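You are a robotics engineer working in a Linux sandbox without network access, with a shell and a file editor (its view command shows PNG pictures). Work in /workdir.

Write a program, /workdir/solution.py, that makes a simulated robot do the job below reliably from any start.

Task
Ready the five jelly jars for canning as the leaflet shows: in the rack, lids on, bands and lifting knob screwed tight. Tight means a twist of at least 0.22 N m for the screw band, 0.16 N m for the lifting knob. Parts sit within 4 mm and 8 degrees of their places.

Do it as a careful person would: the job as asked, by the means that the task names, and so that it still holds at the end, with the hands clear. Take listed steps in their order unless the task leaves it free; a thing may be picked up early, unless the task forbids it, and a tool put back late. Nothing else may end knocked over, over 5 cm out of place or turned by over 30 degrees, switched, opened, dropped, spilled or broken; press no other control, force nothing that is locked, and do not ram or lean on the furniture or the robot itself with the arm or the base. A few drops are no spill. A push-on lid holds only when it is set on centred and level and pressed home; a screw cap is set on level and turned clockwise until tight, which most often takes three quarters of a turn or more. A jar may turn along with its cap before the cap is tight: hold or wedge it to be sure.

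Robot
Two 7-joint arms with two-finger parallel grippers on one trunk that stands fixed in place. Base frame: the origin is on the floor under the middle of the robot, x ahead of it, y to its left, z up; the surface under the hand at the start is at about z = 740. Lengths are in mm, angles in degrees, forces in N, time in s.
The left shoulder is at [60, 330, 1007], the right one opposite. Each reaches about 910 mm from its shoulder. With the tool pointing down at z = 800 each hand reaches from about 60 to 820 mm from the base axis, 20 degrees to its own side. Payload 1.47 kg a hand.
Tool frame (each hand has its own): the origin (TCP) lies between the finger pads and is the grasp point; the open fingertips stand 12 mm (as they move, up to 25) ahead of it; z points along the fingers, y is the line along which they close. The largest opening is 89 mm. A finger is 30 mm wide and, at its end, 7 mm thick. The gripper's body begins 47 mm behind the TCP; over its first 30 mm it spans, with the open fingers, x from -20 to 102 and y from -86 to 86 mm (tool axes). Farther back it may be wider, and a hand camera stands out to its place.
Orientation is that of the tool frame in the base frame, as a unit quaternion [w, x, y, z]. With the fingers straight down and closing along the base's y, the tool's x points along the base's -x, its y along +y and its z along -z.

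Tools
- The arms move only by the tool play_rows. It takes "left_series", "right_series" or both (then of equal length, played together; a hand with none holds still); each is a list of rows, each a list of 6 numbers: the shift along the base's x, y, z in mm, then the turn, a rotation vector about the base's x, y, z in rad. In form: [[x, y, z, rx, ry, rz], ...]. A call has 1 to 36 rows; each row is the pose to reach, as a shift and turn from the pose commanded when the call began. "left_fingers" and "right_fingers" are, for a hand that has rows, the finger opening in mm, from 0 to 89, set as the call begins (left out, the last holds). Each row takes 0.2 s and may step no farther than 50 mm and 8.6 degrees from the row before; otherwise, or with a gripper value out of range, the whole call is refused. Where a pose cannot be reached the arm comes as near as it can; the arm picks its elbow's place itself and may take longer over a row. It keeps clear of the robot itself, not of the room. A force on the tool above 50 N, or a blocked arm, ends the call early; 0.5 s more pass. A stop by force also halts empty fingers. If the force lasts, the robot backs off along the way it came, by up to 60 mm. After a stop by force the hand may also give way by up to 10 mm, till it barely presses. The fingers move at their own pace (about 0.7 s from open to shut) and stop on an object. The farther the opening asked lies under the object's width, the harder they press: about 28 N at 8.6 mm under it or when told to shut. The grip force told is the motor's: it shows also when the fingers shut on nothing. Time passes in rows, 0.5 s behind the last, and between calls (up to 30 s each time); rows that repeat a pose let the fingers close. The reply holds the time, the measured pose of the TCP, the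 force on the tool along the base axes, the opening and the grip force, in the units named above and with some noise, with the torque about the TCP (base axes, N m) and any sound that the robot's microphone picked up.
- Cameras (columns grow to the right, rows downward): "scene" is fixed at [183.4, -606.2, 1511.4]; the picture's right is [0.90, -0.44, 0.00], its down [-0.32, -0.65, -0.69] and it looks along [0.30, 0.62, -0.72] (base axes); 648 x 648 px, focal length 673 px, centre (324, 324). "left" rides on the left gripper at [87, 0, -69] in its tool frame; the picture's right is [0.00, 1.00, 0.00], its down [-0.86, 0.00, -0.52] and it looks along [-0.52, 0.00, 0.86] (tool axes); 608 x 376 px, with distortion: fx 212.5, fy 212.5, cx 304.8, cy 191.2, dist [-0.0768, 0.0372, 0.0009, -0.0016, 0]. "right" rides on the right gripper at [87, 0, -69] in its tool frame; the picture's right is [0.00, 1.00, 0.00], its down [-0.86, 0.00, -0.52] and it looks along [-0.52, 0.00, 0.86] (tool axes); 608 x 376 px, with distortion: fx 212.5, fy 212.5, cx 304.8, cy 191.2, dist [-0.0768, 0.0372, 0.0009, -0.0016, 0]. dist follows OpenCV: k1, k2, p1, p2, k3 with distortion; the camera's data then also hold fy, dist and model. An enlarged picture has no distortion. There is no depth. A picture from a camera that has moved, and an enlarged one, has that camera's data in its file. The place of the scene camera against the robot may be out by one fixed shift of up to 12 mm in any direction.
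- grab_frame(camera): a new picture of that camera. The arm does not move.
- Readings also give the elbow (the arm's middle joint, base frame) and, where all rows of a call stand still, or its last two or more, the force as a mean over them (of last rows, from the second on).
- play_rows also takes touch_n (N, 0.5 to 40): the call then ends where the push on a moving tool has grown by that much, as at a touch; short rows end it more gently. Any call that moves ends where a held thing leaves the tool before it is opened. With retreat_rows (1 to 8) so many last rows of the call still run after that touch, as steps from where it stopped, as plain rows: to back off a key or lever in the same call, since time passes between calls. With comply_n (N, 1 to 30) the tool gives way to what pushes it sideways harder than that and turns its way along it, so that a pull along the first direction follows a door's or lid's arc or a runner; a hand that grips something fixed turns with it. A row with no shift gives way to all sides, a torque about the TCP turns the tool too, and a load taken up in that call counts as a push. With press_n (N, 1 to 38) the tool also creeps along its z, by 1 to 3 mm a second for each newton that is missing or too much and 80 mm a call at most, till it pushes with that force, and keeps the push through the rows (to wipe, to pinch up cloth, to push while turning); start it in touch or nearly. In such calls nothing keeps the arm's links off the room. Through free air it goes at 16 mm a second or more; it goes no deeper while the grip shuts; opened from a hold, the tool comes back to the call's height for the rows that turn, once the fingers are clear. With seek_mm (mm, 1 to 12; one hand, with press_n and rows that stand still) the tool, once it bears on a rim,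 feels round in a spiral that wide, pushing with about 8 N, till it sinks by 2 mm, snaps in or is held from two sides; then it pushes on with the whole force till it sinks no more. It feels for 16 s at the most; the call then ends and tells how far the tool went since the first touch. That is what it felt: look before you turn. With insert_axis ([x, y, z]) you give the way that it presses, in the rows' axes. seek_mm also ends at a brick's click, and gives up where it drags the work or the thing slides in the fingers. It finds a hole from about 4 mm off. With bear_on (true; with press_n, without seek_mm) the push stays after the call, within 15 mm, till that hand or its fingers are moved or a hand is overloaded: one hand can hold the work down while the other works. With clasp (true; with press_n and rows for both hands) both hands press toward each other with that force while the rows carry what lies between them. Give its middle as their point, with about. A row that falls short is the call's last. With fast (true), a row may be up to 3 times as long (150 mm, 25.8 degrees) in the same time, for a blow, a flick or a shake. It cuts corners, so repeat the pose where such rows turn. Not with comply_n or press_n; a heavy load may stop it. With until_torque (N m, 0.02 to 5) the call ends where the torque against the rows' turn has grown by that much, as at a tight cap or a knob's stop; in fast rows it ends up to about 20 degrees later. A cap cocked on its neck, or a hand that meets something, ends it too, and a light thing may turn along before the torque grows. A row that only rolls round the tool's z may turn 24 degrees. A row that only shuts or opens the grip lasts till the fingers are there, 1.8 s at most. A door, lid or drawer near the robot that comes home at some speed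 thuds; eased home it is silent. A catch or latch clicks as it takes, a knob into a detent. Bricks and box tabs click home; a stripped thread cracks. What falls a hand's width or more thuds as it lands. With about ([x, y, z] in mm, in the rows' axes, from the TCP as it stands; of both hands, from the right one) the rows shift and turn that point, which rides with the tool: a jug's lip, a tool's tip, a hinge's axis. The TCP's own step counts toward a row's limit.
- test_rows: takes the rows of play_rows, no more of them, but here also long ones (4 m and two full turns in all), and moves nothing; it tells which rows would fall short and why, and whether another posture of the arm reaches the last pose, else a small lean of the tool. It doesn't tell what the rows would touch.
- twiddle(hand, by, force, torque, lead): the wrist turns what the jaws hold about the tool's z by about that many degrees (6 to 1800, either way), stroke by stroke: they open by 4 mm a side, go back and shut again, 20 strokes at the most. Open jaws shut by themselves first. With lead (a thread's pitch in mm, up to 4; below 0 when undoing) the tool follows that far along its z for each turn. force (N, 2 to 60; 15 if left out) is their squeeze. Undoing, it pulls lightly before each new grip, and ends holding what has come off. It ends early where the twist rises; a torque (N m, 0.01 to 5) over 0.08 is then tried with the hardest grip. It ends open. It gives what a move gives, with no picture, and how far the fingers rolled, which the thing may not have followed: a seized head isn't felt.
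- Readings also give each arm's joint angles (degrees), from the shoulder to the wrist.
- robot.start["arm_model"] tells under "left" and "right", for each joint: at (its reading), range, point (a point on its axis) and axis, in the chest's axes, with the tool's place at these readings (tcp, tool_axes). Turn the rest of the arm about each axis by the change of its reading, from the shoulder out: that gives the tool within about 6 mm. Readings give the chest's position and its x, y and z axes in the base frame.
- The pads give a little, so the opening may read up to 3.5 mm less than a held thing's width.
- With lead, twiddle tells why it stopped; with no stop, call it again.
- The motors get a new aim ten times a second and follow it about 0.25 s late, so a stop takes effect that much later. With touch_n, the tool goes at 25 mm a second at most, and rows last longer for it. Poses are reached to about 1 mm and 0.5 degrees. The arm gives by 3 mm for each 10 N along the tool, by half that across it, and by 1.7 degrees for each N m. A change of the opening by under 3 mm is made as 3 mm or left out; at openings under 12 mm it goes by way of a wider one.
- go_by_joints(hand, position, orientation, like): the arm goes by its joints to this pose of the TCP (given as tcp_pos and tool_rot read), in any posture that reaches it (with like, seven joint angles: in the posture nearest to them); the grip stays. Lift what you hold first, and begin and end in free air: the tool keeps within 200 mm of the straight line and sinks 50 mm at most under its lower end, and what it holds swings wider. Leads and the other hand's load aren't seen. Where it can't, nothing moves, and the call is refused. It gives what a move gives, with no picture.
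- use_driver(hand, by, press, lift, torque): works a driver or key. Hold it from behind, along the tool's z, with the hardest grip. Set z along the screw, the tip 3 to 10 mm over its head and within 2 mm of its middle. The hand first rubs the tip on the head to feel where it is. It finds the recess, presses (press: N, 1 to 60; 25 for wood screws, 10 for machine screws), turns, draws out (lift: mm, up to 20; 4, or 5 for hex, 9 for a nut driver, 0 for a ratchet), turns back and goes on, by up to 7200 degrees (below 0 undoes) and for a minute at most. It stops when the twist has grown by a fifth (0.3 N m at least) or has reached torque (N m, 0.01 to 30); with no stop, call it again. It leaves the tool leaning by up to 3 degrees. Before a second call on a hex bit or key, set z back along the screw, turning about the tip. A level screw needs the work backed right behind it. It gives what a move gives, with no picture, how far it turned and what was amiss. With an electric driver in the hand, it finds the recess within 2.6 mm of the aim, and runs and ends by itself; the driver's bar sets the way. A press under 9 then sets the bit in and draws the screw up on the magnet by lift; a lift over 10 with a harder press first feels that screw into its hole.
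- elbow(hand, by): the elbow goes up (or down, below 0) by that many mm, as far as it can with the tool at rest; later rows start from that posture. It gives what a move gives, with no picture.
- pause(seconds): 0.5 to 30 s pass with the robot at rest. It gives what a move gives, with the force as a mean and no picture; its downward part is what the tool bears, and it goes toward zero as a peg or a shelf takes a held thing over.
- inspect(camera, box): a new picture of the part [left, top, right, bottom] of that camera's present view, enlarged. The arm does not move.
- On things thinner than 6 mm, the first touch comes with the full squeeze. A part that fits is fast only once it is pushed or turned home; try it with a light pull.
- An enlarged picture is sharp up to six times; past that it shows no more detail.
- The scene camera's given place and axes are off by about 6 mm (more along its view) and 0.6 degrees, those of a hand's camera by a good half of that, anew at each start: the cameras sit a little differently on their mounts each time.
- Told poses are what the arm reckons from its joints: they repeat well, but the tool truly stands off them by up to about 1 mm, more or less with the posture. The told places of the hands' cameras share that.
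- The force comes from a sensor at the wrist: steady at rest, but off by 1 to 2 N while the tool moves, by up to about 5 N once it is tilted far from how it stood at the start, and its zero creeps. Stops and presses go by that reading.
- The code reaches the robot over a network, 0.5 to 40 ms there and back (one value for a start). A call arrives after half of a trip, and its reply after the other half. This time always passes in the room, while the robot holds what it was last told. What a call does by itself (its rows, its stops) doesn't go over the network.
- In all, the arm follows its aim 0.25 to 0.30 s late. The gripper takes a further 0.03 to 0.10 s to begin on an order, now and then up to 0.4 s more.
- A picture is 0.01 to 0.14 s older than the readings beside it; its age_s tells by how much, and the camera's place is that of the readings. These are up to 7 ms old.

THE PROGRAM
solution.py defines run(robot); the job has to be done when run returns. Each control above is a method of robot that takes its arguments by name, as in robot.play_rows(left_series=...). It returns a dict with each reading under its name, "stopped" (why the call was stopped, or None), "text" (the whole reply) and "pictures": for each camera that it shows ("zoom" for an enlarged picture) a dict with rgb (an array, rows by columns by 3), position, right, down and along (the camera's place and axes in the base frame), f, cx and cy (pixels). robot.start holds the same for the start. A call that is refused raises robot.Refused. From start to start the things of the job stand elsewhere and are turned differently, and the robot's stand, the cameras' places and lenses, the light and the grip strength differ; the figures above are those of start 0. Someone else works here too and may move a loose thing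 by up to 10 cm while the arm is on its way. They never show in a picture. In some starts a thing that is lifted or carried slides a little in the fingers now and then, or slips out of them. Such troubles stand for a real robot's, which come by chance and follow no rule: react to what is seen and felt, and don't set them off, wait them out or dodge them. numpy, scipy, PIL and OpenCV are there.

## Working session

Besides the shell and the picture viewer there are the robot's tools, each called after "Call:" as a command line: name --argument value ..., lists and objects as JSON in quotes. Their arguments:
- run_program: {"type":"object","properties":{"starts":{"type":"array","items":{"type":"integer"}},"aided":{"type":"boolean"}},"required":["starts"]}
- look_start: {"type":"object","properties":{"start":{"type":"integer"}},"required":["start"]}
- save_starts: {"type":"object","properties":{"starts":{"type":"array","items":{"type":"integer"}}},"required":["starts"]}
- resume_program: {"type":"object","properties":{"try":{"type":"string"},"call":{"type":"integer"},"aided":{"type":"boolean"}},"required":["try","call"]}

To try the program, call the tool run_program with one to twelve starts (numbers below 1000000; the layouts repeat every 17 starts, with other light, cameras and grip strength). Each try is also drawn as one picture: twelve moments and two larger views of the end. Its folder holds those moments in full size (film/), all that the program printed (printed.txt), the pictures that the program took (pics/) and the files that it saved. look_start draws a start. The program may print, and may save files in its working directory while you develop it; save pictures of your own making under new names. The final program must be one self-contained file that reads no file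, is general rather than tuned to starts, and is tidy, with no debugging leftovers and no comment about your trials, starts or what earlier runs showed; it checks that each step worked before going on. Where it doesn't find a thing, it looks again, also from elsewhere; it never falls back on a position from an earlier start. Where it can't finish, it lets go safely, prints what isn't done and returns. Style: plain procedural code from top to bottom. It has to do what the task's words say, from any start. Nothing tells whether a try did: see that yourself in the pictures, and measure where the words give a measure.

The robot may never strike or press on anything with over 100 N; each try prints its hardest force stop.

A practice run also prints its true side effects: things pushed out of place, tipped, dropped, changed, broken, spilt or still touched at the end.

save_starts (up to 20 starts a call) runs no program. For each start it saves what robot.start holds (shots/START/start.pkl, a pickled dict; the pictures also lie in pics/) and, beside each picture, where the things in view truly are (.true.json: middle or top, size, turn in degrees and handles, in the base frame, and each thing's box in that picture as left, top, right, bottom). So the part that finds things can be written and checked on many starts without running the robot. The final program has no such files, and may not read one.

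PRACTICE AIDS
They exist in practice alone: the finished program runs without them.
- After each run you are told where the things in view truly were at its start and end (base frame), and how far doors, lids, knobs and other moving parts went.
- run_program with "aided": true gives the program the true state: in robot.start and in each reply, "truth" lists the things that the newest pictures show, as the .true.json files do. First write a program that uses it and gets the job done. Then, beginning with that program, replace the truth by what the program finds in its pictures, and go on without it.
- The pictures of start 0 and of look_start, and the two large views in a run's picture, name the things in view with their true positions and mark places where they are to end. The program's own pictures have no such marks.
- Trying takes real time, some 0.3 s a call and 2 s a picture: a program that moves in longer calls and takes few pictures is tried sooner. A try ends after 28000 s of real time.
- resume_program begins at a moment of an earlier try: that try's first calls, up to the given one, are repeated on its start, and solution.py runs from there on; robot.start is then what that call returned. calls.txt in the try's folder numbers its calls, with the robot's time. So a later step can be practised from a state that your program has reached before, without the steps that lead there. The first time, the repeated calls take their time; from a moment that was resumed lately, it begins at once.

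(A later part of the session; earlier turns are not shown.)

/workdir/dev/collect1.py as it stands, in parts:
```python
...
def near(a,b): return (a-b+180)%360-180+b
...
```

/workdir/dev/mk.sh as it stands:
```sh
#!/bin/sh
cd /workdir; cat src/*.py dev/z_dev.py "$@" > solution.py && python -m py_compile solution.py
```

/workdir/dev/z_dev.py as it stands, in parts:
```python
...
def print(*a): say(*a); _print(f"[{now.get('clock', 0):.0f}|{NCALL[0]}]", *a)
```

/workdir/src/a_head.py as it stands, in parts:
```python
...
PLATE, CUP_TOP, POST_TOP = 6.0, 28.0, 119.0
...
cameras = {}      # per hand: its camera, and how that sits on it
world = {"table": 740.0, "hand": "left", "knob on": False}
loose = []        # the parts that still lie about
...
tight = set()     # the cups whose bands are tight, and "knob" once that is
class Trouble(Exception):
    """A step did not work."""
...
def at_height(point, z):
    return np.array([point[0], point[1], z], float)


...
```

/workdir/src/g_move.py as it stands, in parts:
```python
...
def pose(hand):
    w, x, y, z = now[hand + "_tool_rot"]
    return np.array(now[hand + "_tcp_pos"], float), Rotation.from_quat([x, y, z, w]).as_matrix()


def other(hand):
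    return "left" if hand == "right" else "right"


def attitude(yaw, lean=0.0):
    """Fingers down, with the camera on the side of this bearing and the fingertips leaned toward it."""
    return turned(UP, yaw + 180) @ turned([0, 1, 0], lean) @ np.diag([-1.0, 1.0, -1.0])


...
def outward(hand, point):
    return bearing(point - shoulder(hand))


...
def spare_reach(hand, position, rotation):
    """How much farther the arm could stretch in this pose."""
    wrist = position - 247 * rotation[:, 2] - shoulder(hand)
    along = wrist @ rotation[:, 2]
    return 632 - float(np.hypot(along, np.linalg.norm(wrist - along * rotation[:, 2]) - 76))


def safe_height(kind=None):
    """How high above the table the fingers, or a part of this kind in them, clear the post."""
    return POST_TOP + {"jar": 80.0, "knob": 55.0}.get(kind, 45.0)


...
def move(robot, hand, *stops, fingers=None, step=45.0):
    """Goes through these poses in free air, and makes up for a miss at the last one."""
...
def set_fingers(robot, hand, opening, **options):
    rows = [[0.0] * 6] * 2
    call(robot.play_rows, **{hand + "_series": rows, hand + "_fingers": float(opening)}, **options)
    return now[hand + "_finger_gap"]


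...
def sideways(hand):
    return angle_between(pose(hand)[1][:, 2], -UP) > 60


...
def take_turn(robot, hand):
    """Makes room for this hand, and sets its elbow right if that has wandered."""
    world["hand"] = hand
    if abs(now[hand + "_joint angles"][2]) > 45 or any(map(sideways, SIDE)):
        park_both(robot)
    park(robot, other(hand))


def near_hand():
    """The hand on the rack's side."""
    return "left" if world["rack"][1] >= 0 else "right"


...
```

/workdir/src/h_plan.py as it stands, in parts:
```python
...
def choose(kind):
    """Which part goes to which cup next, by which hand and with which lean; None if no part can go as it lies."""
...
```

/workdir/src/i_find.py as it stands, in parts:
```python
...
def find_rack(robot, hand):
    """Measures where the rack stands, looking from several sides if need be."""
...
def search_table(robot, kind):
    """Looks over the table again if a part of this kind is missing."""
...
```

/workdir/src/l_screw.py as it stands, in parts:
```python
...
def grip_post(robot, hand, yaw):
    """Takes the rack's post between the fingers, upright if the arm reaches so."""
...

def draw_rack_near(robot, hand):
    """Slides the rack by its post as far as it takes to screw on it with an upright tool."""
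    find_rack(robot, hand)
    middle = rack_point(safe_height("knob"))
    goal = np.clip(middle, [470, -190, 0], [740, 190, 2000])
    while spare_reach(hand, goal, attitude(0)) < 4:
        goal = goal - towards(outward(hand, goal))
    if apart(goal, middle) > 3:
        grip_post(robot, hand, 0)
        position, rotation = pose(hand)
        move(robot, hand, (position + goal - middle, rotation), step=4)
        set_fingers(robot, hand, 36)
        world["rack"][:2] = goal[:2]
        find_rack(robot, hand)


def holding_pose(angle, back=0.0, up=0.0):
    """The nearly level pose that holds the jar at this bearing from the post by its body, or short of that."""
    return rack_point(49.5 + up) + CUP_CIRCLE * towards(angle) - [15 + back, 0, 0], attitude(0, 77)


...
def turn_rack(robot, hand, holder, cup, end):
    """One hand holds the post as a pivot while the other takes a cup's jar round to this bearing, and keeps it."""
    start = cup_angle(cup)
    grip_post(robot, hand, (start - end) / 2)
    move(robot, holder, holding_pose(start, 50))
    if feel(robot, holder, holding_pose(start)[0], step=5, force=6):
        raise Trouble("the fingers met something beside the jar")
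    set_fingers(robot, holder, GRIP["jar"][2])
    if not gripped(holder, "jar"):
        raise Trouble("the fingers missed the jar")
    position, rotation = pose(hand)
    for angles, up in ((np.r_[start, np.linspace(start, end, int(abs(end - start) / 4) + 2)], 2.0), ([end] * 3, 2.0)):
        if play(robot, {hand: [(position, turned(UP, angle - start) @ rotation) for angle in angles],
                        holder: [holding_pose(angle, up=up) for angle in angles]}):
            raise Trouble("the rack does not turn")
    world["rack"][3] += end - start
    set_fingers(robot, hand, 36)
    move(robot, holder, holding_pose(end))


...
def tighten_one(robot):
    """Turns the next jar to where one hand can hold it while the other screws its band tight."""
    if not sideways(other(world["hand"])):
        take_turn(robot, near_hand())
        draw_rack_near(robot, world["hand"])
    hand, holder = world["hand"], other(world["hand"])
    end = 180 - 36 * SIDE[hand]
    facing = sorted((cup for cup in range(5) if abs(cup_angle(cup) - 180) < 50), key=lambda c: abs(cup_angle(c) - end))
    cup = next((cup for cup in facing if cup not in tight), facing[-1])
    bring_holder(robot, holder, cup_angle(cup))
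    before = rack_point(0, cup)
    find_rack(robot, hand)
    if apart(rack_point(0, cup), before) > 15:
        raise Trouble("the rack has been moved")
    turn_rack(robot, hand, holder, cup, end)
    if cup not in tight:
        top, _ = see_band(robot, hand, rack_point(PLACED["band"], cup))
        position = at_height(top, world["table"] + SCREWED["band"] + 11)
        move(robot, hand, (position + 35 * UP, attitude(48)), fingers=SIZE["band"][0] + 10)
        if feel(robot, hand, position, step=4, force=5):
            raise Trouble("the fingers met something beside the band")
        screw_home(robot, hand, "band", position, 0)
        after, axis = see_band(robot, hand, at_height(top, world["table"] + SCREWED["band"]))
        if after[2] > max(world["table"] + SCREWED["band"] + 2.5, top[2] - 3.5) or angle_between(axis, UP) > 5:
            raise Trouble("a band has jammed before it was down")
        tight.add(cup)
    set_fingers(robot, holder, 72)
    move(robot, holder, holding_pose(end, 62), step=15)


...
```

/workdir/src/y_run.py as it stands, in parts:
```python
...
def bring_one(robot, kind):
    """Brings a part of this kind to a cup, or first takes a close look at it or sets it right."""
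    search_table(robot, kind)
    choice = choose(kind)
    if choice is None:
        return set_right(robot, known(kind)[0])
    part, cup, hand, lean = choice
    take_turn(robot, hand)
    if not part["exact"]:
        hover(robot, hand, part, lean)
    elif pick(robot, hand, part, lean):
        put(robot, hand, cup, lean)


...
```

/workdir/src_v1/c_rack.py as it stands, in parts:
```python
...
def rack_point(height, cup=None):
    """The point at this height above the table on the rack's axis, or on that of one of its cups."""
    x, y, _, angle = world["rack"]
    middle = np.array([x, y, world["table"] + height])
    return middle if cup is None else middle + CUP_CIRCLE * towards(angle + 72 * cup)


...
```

```bash
cd /workdir; cat > dev/sum.py <<'P'
import sys,re,glob
for d in sorted(glob.glob(f'runs/{sys.argv[1]}*')):
    L=open(d+'/log.txt').read().split('\n'); out=[]; last=None; n=0; strokes=0; racks=[]
    for l in L:
        m=re.search(r'twist (\S+) (\w+) .* T (\S+)',l)
        if m:
            last=float(m[3]); n+= float(m[1])<2; strokes+=float(m[1])>20; continue
        m=re.search(r'band \w free q\S+ \[\s*\S+\s+\S+\s+([\d.]+)',l) or re.search(r'knob 3 \d+ \(array\(\[\s*\S+\s+\S+\s+([\d.]+)',l)
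        if m and last is not None:
            out.append(f'{strokes}s{n}c T{last:.2f} z{float(m[1]):.1f}'); last=None; n=strokes=0
        m=re.search(r'rack \w \d+ \[\s*(\S+)\s+(\S+)',l)
        if m: racks.append((float(m[1]),float(m[2])))
    r=racks[10:]; jumps=[(a,b) for a,b in zip(r,r[1:]) if abs(a[0]-b[0])+abs(a[1]-b[1])>6]
    print(d[5:],' | '.join(out)); 
    if jumps: print('      rack jumps',jumps)
    for l in L:
        if 'Mishap' in l or 'heard' in l or 'Not done' in l or 'Traceback' in l: print('     ',l[:150])
P
python dev/sum.py 034
```

```text
034_start1 5s6c T0.41 z822.3 | 5s4c T0.59 z822.3 | 5s3c T0.38 z823.4 | 5s2c T0.47 z822.4 | 5s5c T0.60 z822.6 | 9s12c T0.45 z881.0
034_start35 5s2c T0.36 z822.5 | 5s6c T0.40 z822.7 | 5s3c T0.37 z822.5 | 5s9c T0.43 z822.6 | 5s2c T0.43 z822.6 | 9s12c T0.42 z880.5
      rack jumps [((697.1, 35.9), (681.6, 43.2))]
034_start36 5s3c T0.46 z821.8 | 5s2c T0.48 z822.2 | 5s2c T0.67 z822.3 | 5s3c T0.40 z821.8 | 5s4c T0.42 z821.8 | 9s12c T0.50 z881.4
      rack jumps [((610.7, -12.0), (614.1, -18.6))]
034_start37 5s3c T0.47 z821.3 | 5s2c T0.48 z821.2 | 5s2c T0.59 z821.3 | 5s2c T0.52 z821.4 | 5s4c T0.53 z821.5 | 9s12c T0.48 z879.8
034_start40 5s2c T0.49 z822.4 | 5s2c T0.51 z822.7 | 5s3c T0.40 z823.2 | 5s3c T0.50 z822.5 | 5s2c T0.40 z822.4 | 9s13c T0.46 z880.3
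      [1147|678]   !! stopped in row 12 (left hand): the held thing left the tool; the commanded pose is now the measured one heard: thud | stopped in row 1
      [1147|678] Mishap: the left hand was stopped on its way.
034_start41 
      [218|152] Mishap: the jar can't be brought to a handy place.
      [256|189] Mishap: the jar can't be brought to a handy place.
      [297|225] Mishap: the jar can't be brought to a handy place.
      [335|262] Mishap: the jar can't be brought to a handy place.
      [371|298] Mishap: the jar can't be brought to a handy place.
      [377|300] Not done: 1 jars to put in place, 5 lids to put in place, 5 bands to put in place, 5 bands to tighten, 1 knob to screw tight.
034_start42 5s8c T0.41 z820.2 | 5s7c T0.47 z820.3 | 5s2c T0.39 z821.1 | 5s2c T0.39 z820.3 | 5s3c T0.48 z820.1 | 9s10c T0.33 z878.8
034_start43 5s3c T0.46 z821.0 | 5s2c T0.43 z821.1 | 5s8c T0.42 z821.7 | 5s4c T0.53 z821.0 | 5s11c T0.40 z821.1 | 9s12c T0.37 z879.6
      rack jumps [((693.3, 87.2), (690.1, 83.3))]
034_start44 5s2c T0.47 z824.2 | 5s6c T0.44 z824.5 | 5s10c T0.46 z824.3 | 5s3c T0.39 z824.3 | 5s2c T0.40 z824.0 | 9s14c T0.41 z882.8
      rack jumps [((662.9, 39.5), (669.0, 43.0)), ((669.0, 43.0), (663.3, 42.6)), ((660.8, 41.8), (659.3, 36.7)), ((659.3, 36.7), (665.8, 35.3))]
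034_start47 5s7c T0.41 z823.5 | 5s3c T0.52 z823.3 | 5s2c T0.61 z823.1 | 5s3c T0.39 z822.6 | 5s2c T0.49 z823.0 | 9s12c T0.38 z881.9
034_start51 5s2c T0.41 z823.1 | 5s2c T0.46 z823.4 | 5s3c T0.54 z823.6 | 5s2c T0.38 z823.2 | 5s11c T0.41 z823.0 | 9s13c T0.39 z880.8
034_start55 5s6c T0.41 z822.1 | 5s8c T0.38 z822.1 | 5s2c T0.38 z822.8 | 5s9c T0.38 z822.6 | 5s2c T0.48 z822.4 | 10s22c T0.36 z880.9
```

```bash
cd /workdir; grep -E "turn|both|rack|feel" runs/034_start44/log.txt | tail -42 | cut -c1-200; echo; grep -E "twist" runs/034_start55/log.txt | tail -26 | cut -c1-110
```

```text
[625|413] turn 2 140 144
[629|415]    feel False [0.  0.3 0.2] [0.4, 0.1, 0.6]
[634|418]    feel False [-0.8  0.1  0.1] [0.5, 0.3, -0.1]
[637|420]    both (array([ 0.1, -0.1,  0. ]), [0.5, -1.4, 0.5]) (array([0.3, 2.1, 0.6]), [1.4, 4.3, -2.6])
[638|421]    both (array([-0.4, -0.9, -0.1]), [-0.1, -2.5, 0.6]) (array([-0.4,  0.9,  0.5]), [2.2, 5.9, -2.9])
[640|423]    turned [0.4, 0.1, 0.5] [-0.1, 3.7, -1.2] [589.4  83.1 789.9] [  18   55   38  106 -136   80  140]
[647|427]    feel False [-0.1 -0.9  0. ] [0.5, 0.0, 0.5]
[716|462]    rack l 33 [663.8  37.9 746.   -2.8] (array([-0.2,  0.9]), -93.0)
[716|462] turn 3 213 144
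[721|464]    feel False [-0.1 -0.1  0. ] [0.8, 0.0, 0.6]
[726|467]    feel False [-0.3 -0.8 -0.6] [0.3, 0.4, 0.0]
[732|469]    both (array([ 2. ,  4.8, -0.1]), [2.5, 4.4, 0.7]) (array([-1.7, -1.9, -1.5]), [-2.5, -4.4, -2.2])
[733|470]    both (array([ 0.8,  0.8, -0.1]), [4.9, 4.2, 0.4]) (array([ 0.8, -0.1, -0.6]), [-1.6, -3.2, -3.1])
[736|473]    turned [0.9, 0.2, 0.4] [1.0, -1.5, -2.5] [589.8  81.5 789.2] [  18   54   37  106 -136   79  141]
[745|478]    feel False [-0.2 -0.4  0. ] [0.6, 0.2, 0.7]
[816|518]    rack l 33 [664.7  39.  746.  -71.8] (array([-0.3,  0. ]), -162.0)
[816|518] turn 4 216 144
[822|520]    feel False [ 0.1 -0.1 -0.7] [1.0, 0.2, 0.4]
[827|523]    feel False [-0.5 -0.8 -0.5] [0.4, 0.3, -0.5]
[833|525]    both (array([3.6, 5.9, 0. ]), [6.3, 3.8, 0.2]) (array([-1.9, -1.5, -2.1]), [-4.0, -4.2, -2.4])
[834|526]    both (array([-0.9, -0.9,  0.1]), [5.5, 4.0, 0.4]) (array([-0.4,  0.6, -0.1]), [-3.5, -3.3, -3.2])
[837|529]    turned [1.0, 0.4, 0.3] [-1.3, 0.8, -2.3] [591.4  82.2 790.6] [  19   54   37  106 -135   79  141]
[846|534]    feel False [-0.7 -0.3  0.3] [1.0, 0.2, 0.3]
[922|577]    rack l 35 [ 665.    38.9  746.  -145.8] (array([-0. ,  0.9]), 124.0)
[922|577] turn 0 214 144
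[927|579]    feel False [-0.3 -0.3  0.2] [0.8, -0.1, 0.3]
[932|582]    feel False [-0.3 -0.7  0.1] [0.5, 0.3, -0.5]
[938|584]    both (array([ 3.9,  6.8, -0.1]), [6.4, 5.4, -0.1]) (array([-1.5, -2.2, -1.5]), [-4.0, -5.8, -1.2])
[939|585]    both (array([-2.1, -3.1,  0.1]), [3.3, 3.4, -0.1]) (array([ 0.7,  1.2, -0.7]), [-2.1, -3.8, -2.5])
[942|588]    turned [0.7, 0.3, -0.1] [0.7, 0.1, -0.3] [591.3  81.6 789.8] [  20   54   36  106 -135   78  142]
[951|593]    feel False [0.5 0.3 0.3] [0.6, 0.0, -0.1]
[1020|630]    rack l 35 [ 662.3   35.7  746.  -220.2] (array([-0.7,  0.7]), 50.0)
[1020|630] turn 1 212 144
[1026|632]    feel False [ 0.2  0.1 -0.5] [0.9, 0.6, 0.2]
[1031|635]    feel False [-0.3 -0.5 -0.6] [0.6, 0.2, -0.4]
[1036|637]    both (array([ 4.1,  6.7, -0.1]), [6.5, 5.9, -0.2]) (array([-1.5, -2.9, -2.1]), [-3.6, -5.8, -1.5])
[1037|638]    both (array([-1.8, -2.8,  0. ]), [4.2, 3.5, -0.2]) (array([0.7, 1.1, 0. ]), [-1.8, -3.1, -2.7])
[1041|641]    turned [1.0, 0.5, -0.1] [-0.3, 0.7, -2.8] [588.8  79.5 789.9] [  20   53   35  107 -134   78  142]
[1049|646]    feel False [-0.   0.1 -0.1] [0.9, 0.3, -0.1]
[1130|686]    feel False [ 0.2 -0.  -0.2] [0.8, 0.6, 0.1]
[1138|690]    rack l 41 [ 660.1   33.2  746.  -290.8] (array([0.1, 0.2]), -21.0)
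[1146|693]    feel True [-0.2  0.   3.5] [0.8, 0.5, 0.4]

[1189|683]    twist 260.0 False [562.2  40.2 883.1] -160 [-4.8, 1.0, 10.1] T 0.03 0.01 39.6 [ 379.5 -480.1  99
[1204|688]    twist 260.0 False [562.1  40.3 883.2] -160 [-4.4, 1.7, 9.8] T 0.02 0.02 39.6 [ 379.5 -480.1  990
[1213|693]    twist 260.0 True [564.2  41.7 884. ] 33 [-0.3, 0.2, -0.6] T -0.16 0.01 39.6 [ 379.7 -480.2  990.
[1214|694]    twist 1.5 False [564.3  41.7 883.9] 32 [-6.8, 2.9, 11.9] T 0.13 0.01 39.6 [ 379.4 -480.1  990.3]
[1215|695]    twist 1.5 False [564.4  41.6 883.9] 31 [-5.2, 2.1, 8.7] T 0.18 0.02 39.6 [ 379.5 -480.1  990.3] 
[1216|696]    twist 1.5 False [564.4  41.6 883.9] 29 [-5.9, 2.6, 9.9] T 0.2 0.02 39.6 [ 379.4 -480.1  990.3] [
[1217|697]    twist 1.5 False [564.4  41.5 883.7] 28 [-5.2, 2.1, 8.9] T 0.19 0.02 39.6 [ 379.5 -480.1  990.3] 
[1219|698]    twist 1.5 False [564.6  41.5 883.5] 26 [-5.8, 2.6, 9.9] T 0.19 0.01 39.6 [ 379.5 -480.1  990.3] 
[1220|699]    twist 1.5 False [564.7  41.1 883.1] 24 [-5.5, 2.0, 8.4] T 0.19 0.02 39.6 [ 379.5 -480.1  990.3] 
[1221|700]    twist 1.5 False [565.   41.1 882.8] 23 [-5.4, 2.6, 9.6] T 0.16 0.01 39.6 [ 379.5 -480.1  990.3] 
[1222|701]    twist 1.5 False [565.   41.  882.6] 22 [-4.7, 3.1, 9.6] T 0.19 0.02 39.2 [ 379.5 -480.1  990.3] 
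[1223|702]    twist 1.5 False [565.3  41.3 882.3] 20 [-2.8, 1.2, 8.8] T 0.22 0.02 39.2 [ 379.5 -480.2  990.2] 
[1224|703]    twist 1.5 False [565.4  41.2 882.1] 18 [-3.5, 2.0, 10.7] T 0.23 0.02 39.2 [ 379.5 -480.1  990.3]
[1226|704]    twist 1.5 False [565.3  41.1 882. ] 17 [-3.4, 2.2, 10.9] T 0.25 0.02 39.2 [ 379.5 -480.1  990.3]
[1227|705]    twist 1.5 False [565.5  41.1 881.8] 16 [-2.5, 1.4, 8.8] T 0.27 0.02 39.2 [ 379.5 -480.2  990.3] 
[1228|706]    twist 1.5 False [565.5  40.9 881.7] 14 [-2.9, 1.1, 8.9] T 0.27 0.02 39.2 [ 379.5 -480.1  990.2] 
[1229|707]    twist 1.5 False [565.6  40.9 881.6] 13 [-3.2, 0.9, 9.0] T 0.29 0.01 39.2 [ 379.5 -480.1  990.3] 
[1230|708]    twist 1.5 False [565.7  40.9 881.5] 11 [-3.1, 1.0, 9.1] T 0.28 0.01 39.2 [ 379.5 -480.2  990.3] 
[1231|709]    twist 1.5 False [565.8  40.8 881.4] 10 [-3.2, 1.4, 10.4] T 0.28 0.02 39.2 [ 379.5 -480.1  990.3]
[1232|710]    twist 1.5 False [565.8  40.8 881.4] 8 [-4.0, 1.3, 10.3] T 0.27 0.01 39.2 [ 379.5 -480.1  990.3] 
[1234|711]    twist 1.5 False [565.8  40.6 881.3] 7 [-4.0, 2.0, 10.6] T 0.27 0.02 39.2 [ 379.5 -480.1  990.3] 
[1240|716]    twist 260.0 True [563.4  41.4 884.2] 98 [-0.6, -0.5, -0.8] T -0.23 0.01 39.2 [ 379.7 -480.2  990
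[1242|717]    twist 1.5 False [563.2  41.4 883.9] 98 [-6.5, 2.6, 11.6] T 0.23 0.01 39.2 [ 379.4 -480.1  990.3]
[1243|718]    twist 1.5 False [563.3  41.3 883.8] 97 [-5.5, 2.1, 9.9] T 0.26 0.01 39.2 [ 379.4 -480.1  990.3] 
[1244|719]    twist 1.5 False [563.3  40.9 883.7] 95 [-5.7, 2.1, 9.9] T 0.33 0.01 39.6 [ 379.4 -480.1  990.3] 
[1245|720]    twist 0.2 False [563.4  40.9 883.6] 95 [-5.6, 2.1, 10.0] T 0.36 0.01 39.6 [ 379.5 -480.1  990.3]
```

```bash
cd /workdir; python - <<'P'
p='src/l_screw.py'; s=open(p).read()
old=s[s.index('def draw_rack_near'):s.index('def holding_pose')]
new='''def slide_needed(hand):
    """The shift that brings the rack to where this hand can work on it with an upright tool."""
    middle = rack_point(safe_height("knob"))
    goal = np.clip(middle, [470, -190, 0], [740, 190, 2000])
    while spare_reach(hand, goal, attitude(0)) < 4:
        goal[0] -= 1
    return goal - middle


def draw_rack_near(robot):
    """Slides the rack by its post if it stands too far off or too near."""
    hand = near_hand()
    take_turn(robot, hand)
    find_rack(robot, hand)
    shift = slide_needed(hand)
    if np.linalg.norm(shift) > 3:
        grip_post(robot, hand, 0)
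        position, rotation = pose(hand)
        move(robot, hand, (position + shift, rotation), step=4)
        set_fingers(robot, hand, 36)
        world["rack"][:2] += shift[:2]
        find_rack(robot, hand)
        if np.linalg.norm(slide_needed(hand)) > 10:
            raise Trouble("the rack does not slide")


'''
s=s.replace(old,new)
s=s.replace('''    """Turns the next jar to where one hand can hold it while the other screws its band tight."""
    if not sideways(other(world["hand"])):
        take_turn(robot, near_hand())
        draw_rack_near(robot, world["hand"])
''','''    """Turns the next jar to where one hand can hold it while the other screws its band tight.

    The first jar too is fetched from the far side, so that the rack goes once round and ends as it stood.
    """
    if not sideways(other(world["hand"])):
        draw_rack_near(robot)
''')
s=s.replace('''    cup = next((cup for cup in facing if cup not in tight), facing[-1])
''','''    cup = next((cup for cup in facing if cup not in tight and world["rack turned"]), facing[-1])
''')
s=s.replace('''    world["rack"][3] += end - start
''','''    world["rack"][3] += end - start
    world["rack turned"] = True
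''')
open(p,'w').write(s)
p='src/a_head.py'; s=open(p).read()
s=s.replace('"hand": "left", "knob on": False}','"hand": "left", "rack turned": False, "knob on": False}')
open(p,'w').write(s)
p='src/y_run.py'; s=open(p).read()
s=s.replace('''    search_table(robot, kind)
    choice = choose(kind)
''','''    if np.linalg.norm(slide_needed(near_hand())) > 10:
        draw_rack_near(robot)
    search_table(robot, kind)
    choice = choose(kind)
''')
open(p,'w').write(s)
P
cat dev/t_plan.py | head -40; cat src/*.py > tmp/sol.py; cd tmp; python - <<'P'
import sol, numpy as np
from sol import *
for x,y in [(521,86),(697,36),(610,-10),(710,148),(696,47),(660,40),(694,87),(665,40),(575,-58),(793,55),(797,36),(810,148),(430,86),(710,-10),(760,40)]:
    world['rack']=np.array([x,y,746,0.]); h=near_hand(); sh=slide_needed(h)
    point=rack_point(POST_TOP-14)
    for lean in range(0,41,5):
        rot=attitude(0 if lean==0 else outward(h,point),lean); pos=point-12*rot[:,2]
        if spare_reach(h,at_height(pos,740+safe_height()),rot)>0: break
    print((x,y),h,sh,lean, round(spare_reach(h,at_height(pos,740+safe_height()),rot)))
P
```

```text
from lib import *
import json
def layout(s):
    T={}
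    for f in glob.glob(f'/workdir/shots/{s}/pics/*.true.json'):
        d=json.load(open(f)); d=d if isinstance(d,list) else d.get('things',d)
        for t in d: T[t['name'],tuple(t['centre'])]=t
    return list(T.values())
for run in RUNS:
    V,T=load(run); r=[t for t in T if 'rack' in t['name']][0]; world['rack']=np.r_[r['centre'][:2],746,(r['yaw']+90+36)%72-36]
    world['leaflet']=(np.array([-260,-250,250,260])+r['centre'][1],np.array([5000,200,200,5000])+r['centre'][0])
    loose[:]=[dict(kind=t['name'].split()[-1],top=np.r_[t['centre'][:2],t['centre'][2]+SIZE[t['name'].split()[-1]][1]/2],axis=UP,avoid=[],exact=False,shape=t['name'].split()[-1]) for t in T if t is not r]
    filled[:]=[0]*5; out=run[-2:]; t0=time.time()
    for k in LAYERS:
        out+=' | '
        for n in range(5):
            c=choose(k)
            if c is None: out+=' NONE'; filled[:]=[LAYERS.index(k)+1]*5; break
            part,cup,hand,lean=c; loose[:]=[p for p in loose if p is not part]; filled[cup]+=1; world['hand']=hand
            out+=f' {hand[0]}{cup}/{lean}'
    print(out,round(time.time()-t0,1))
(521, 86) left [0. 0. 0.] 0 164
(697, 36) left [-19.   0.   0.] 5 13
(610, -10) right [0. 0. 0.] 0 53
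(710, 148) left [0. 0. 0.] 0 16
(696, 47) left [-13.   0.   0.] 5 19
(660, 40) left [0. 0. 0.] 0 24
(694, 87) left [0. 0. 0.] 0 12
(665, 40) left [0. 0. 0.] 0 20
(575, -58) right [0. 0. 0.] 0 106
(793, 55) left [-106.    0.    0.] 20 1
(797, 36) left [-119.    0.    0.] 25 10
(810, 148) left [-90.   0.   0.] 20 12
(430, 86) left [40.  0.  0.] 0 238
(710, -10) right [-45.   0.   0.] 10 14
(760, 40) left [-80.   0.   0.] 15 4
```

```bash
cd /workdir; dev/mk.sh; awk 'length>120' src/*.py | wc -l
```

```text
0
```

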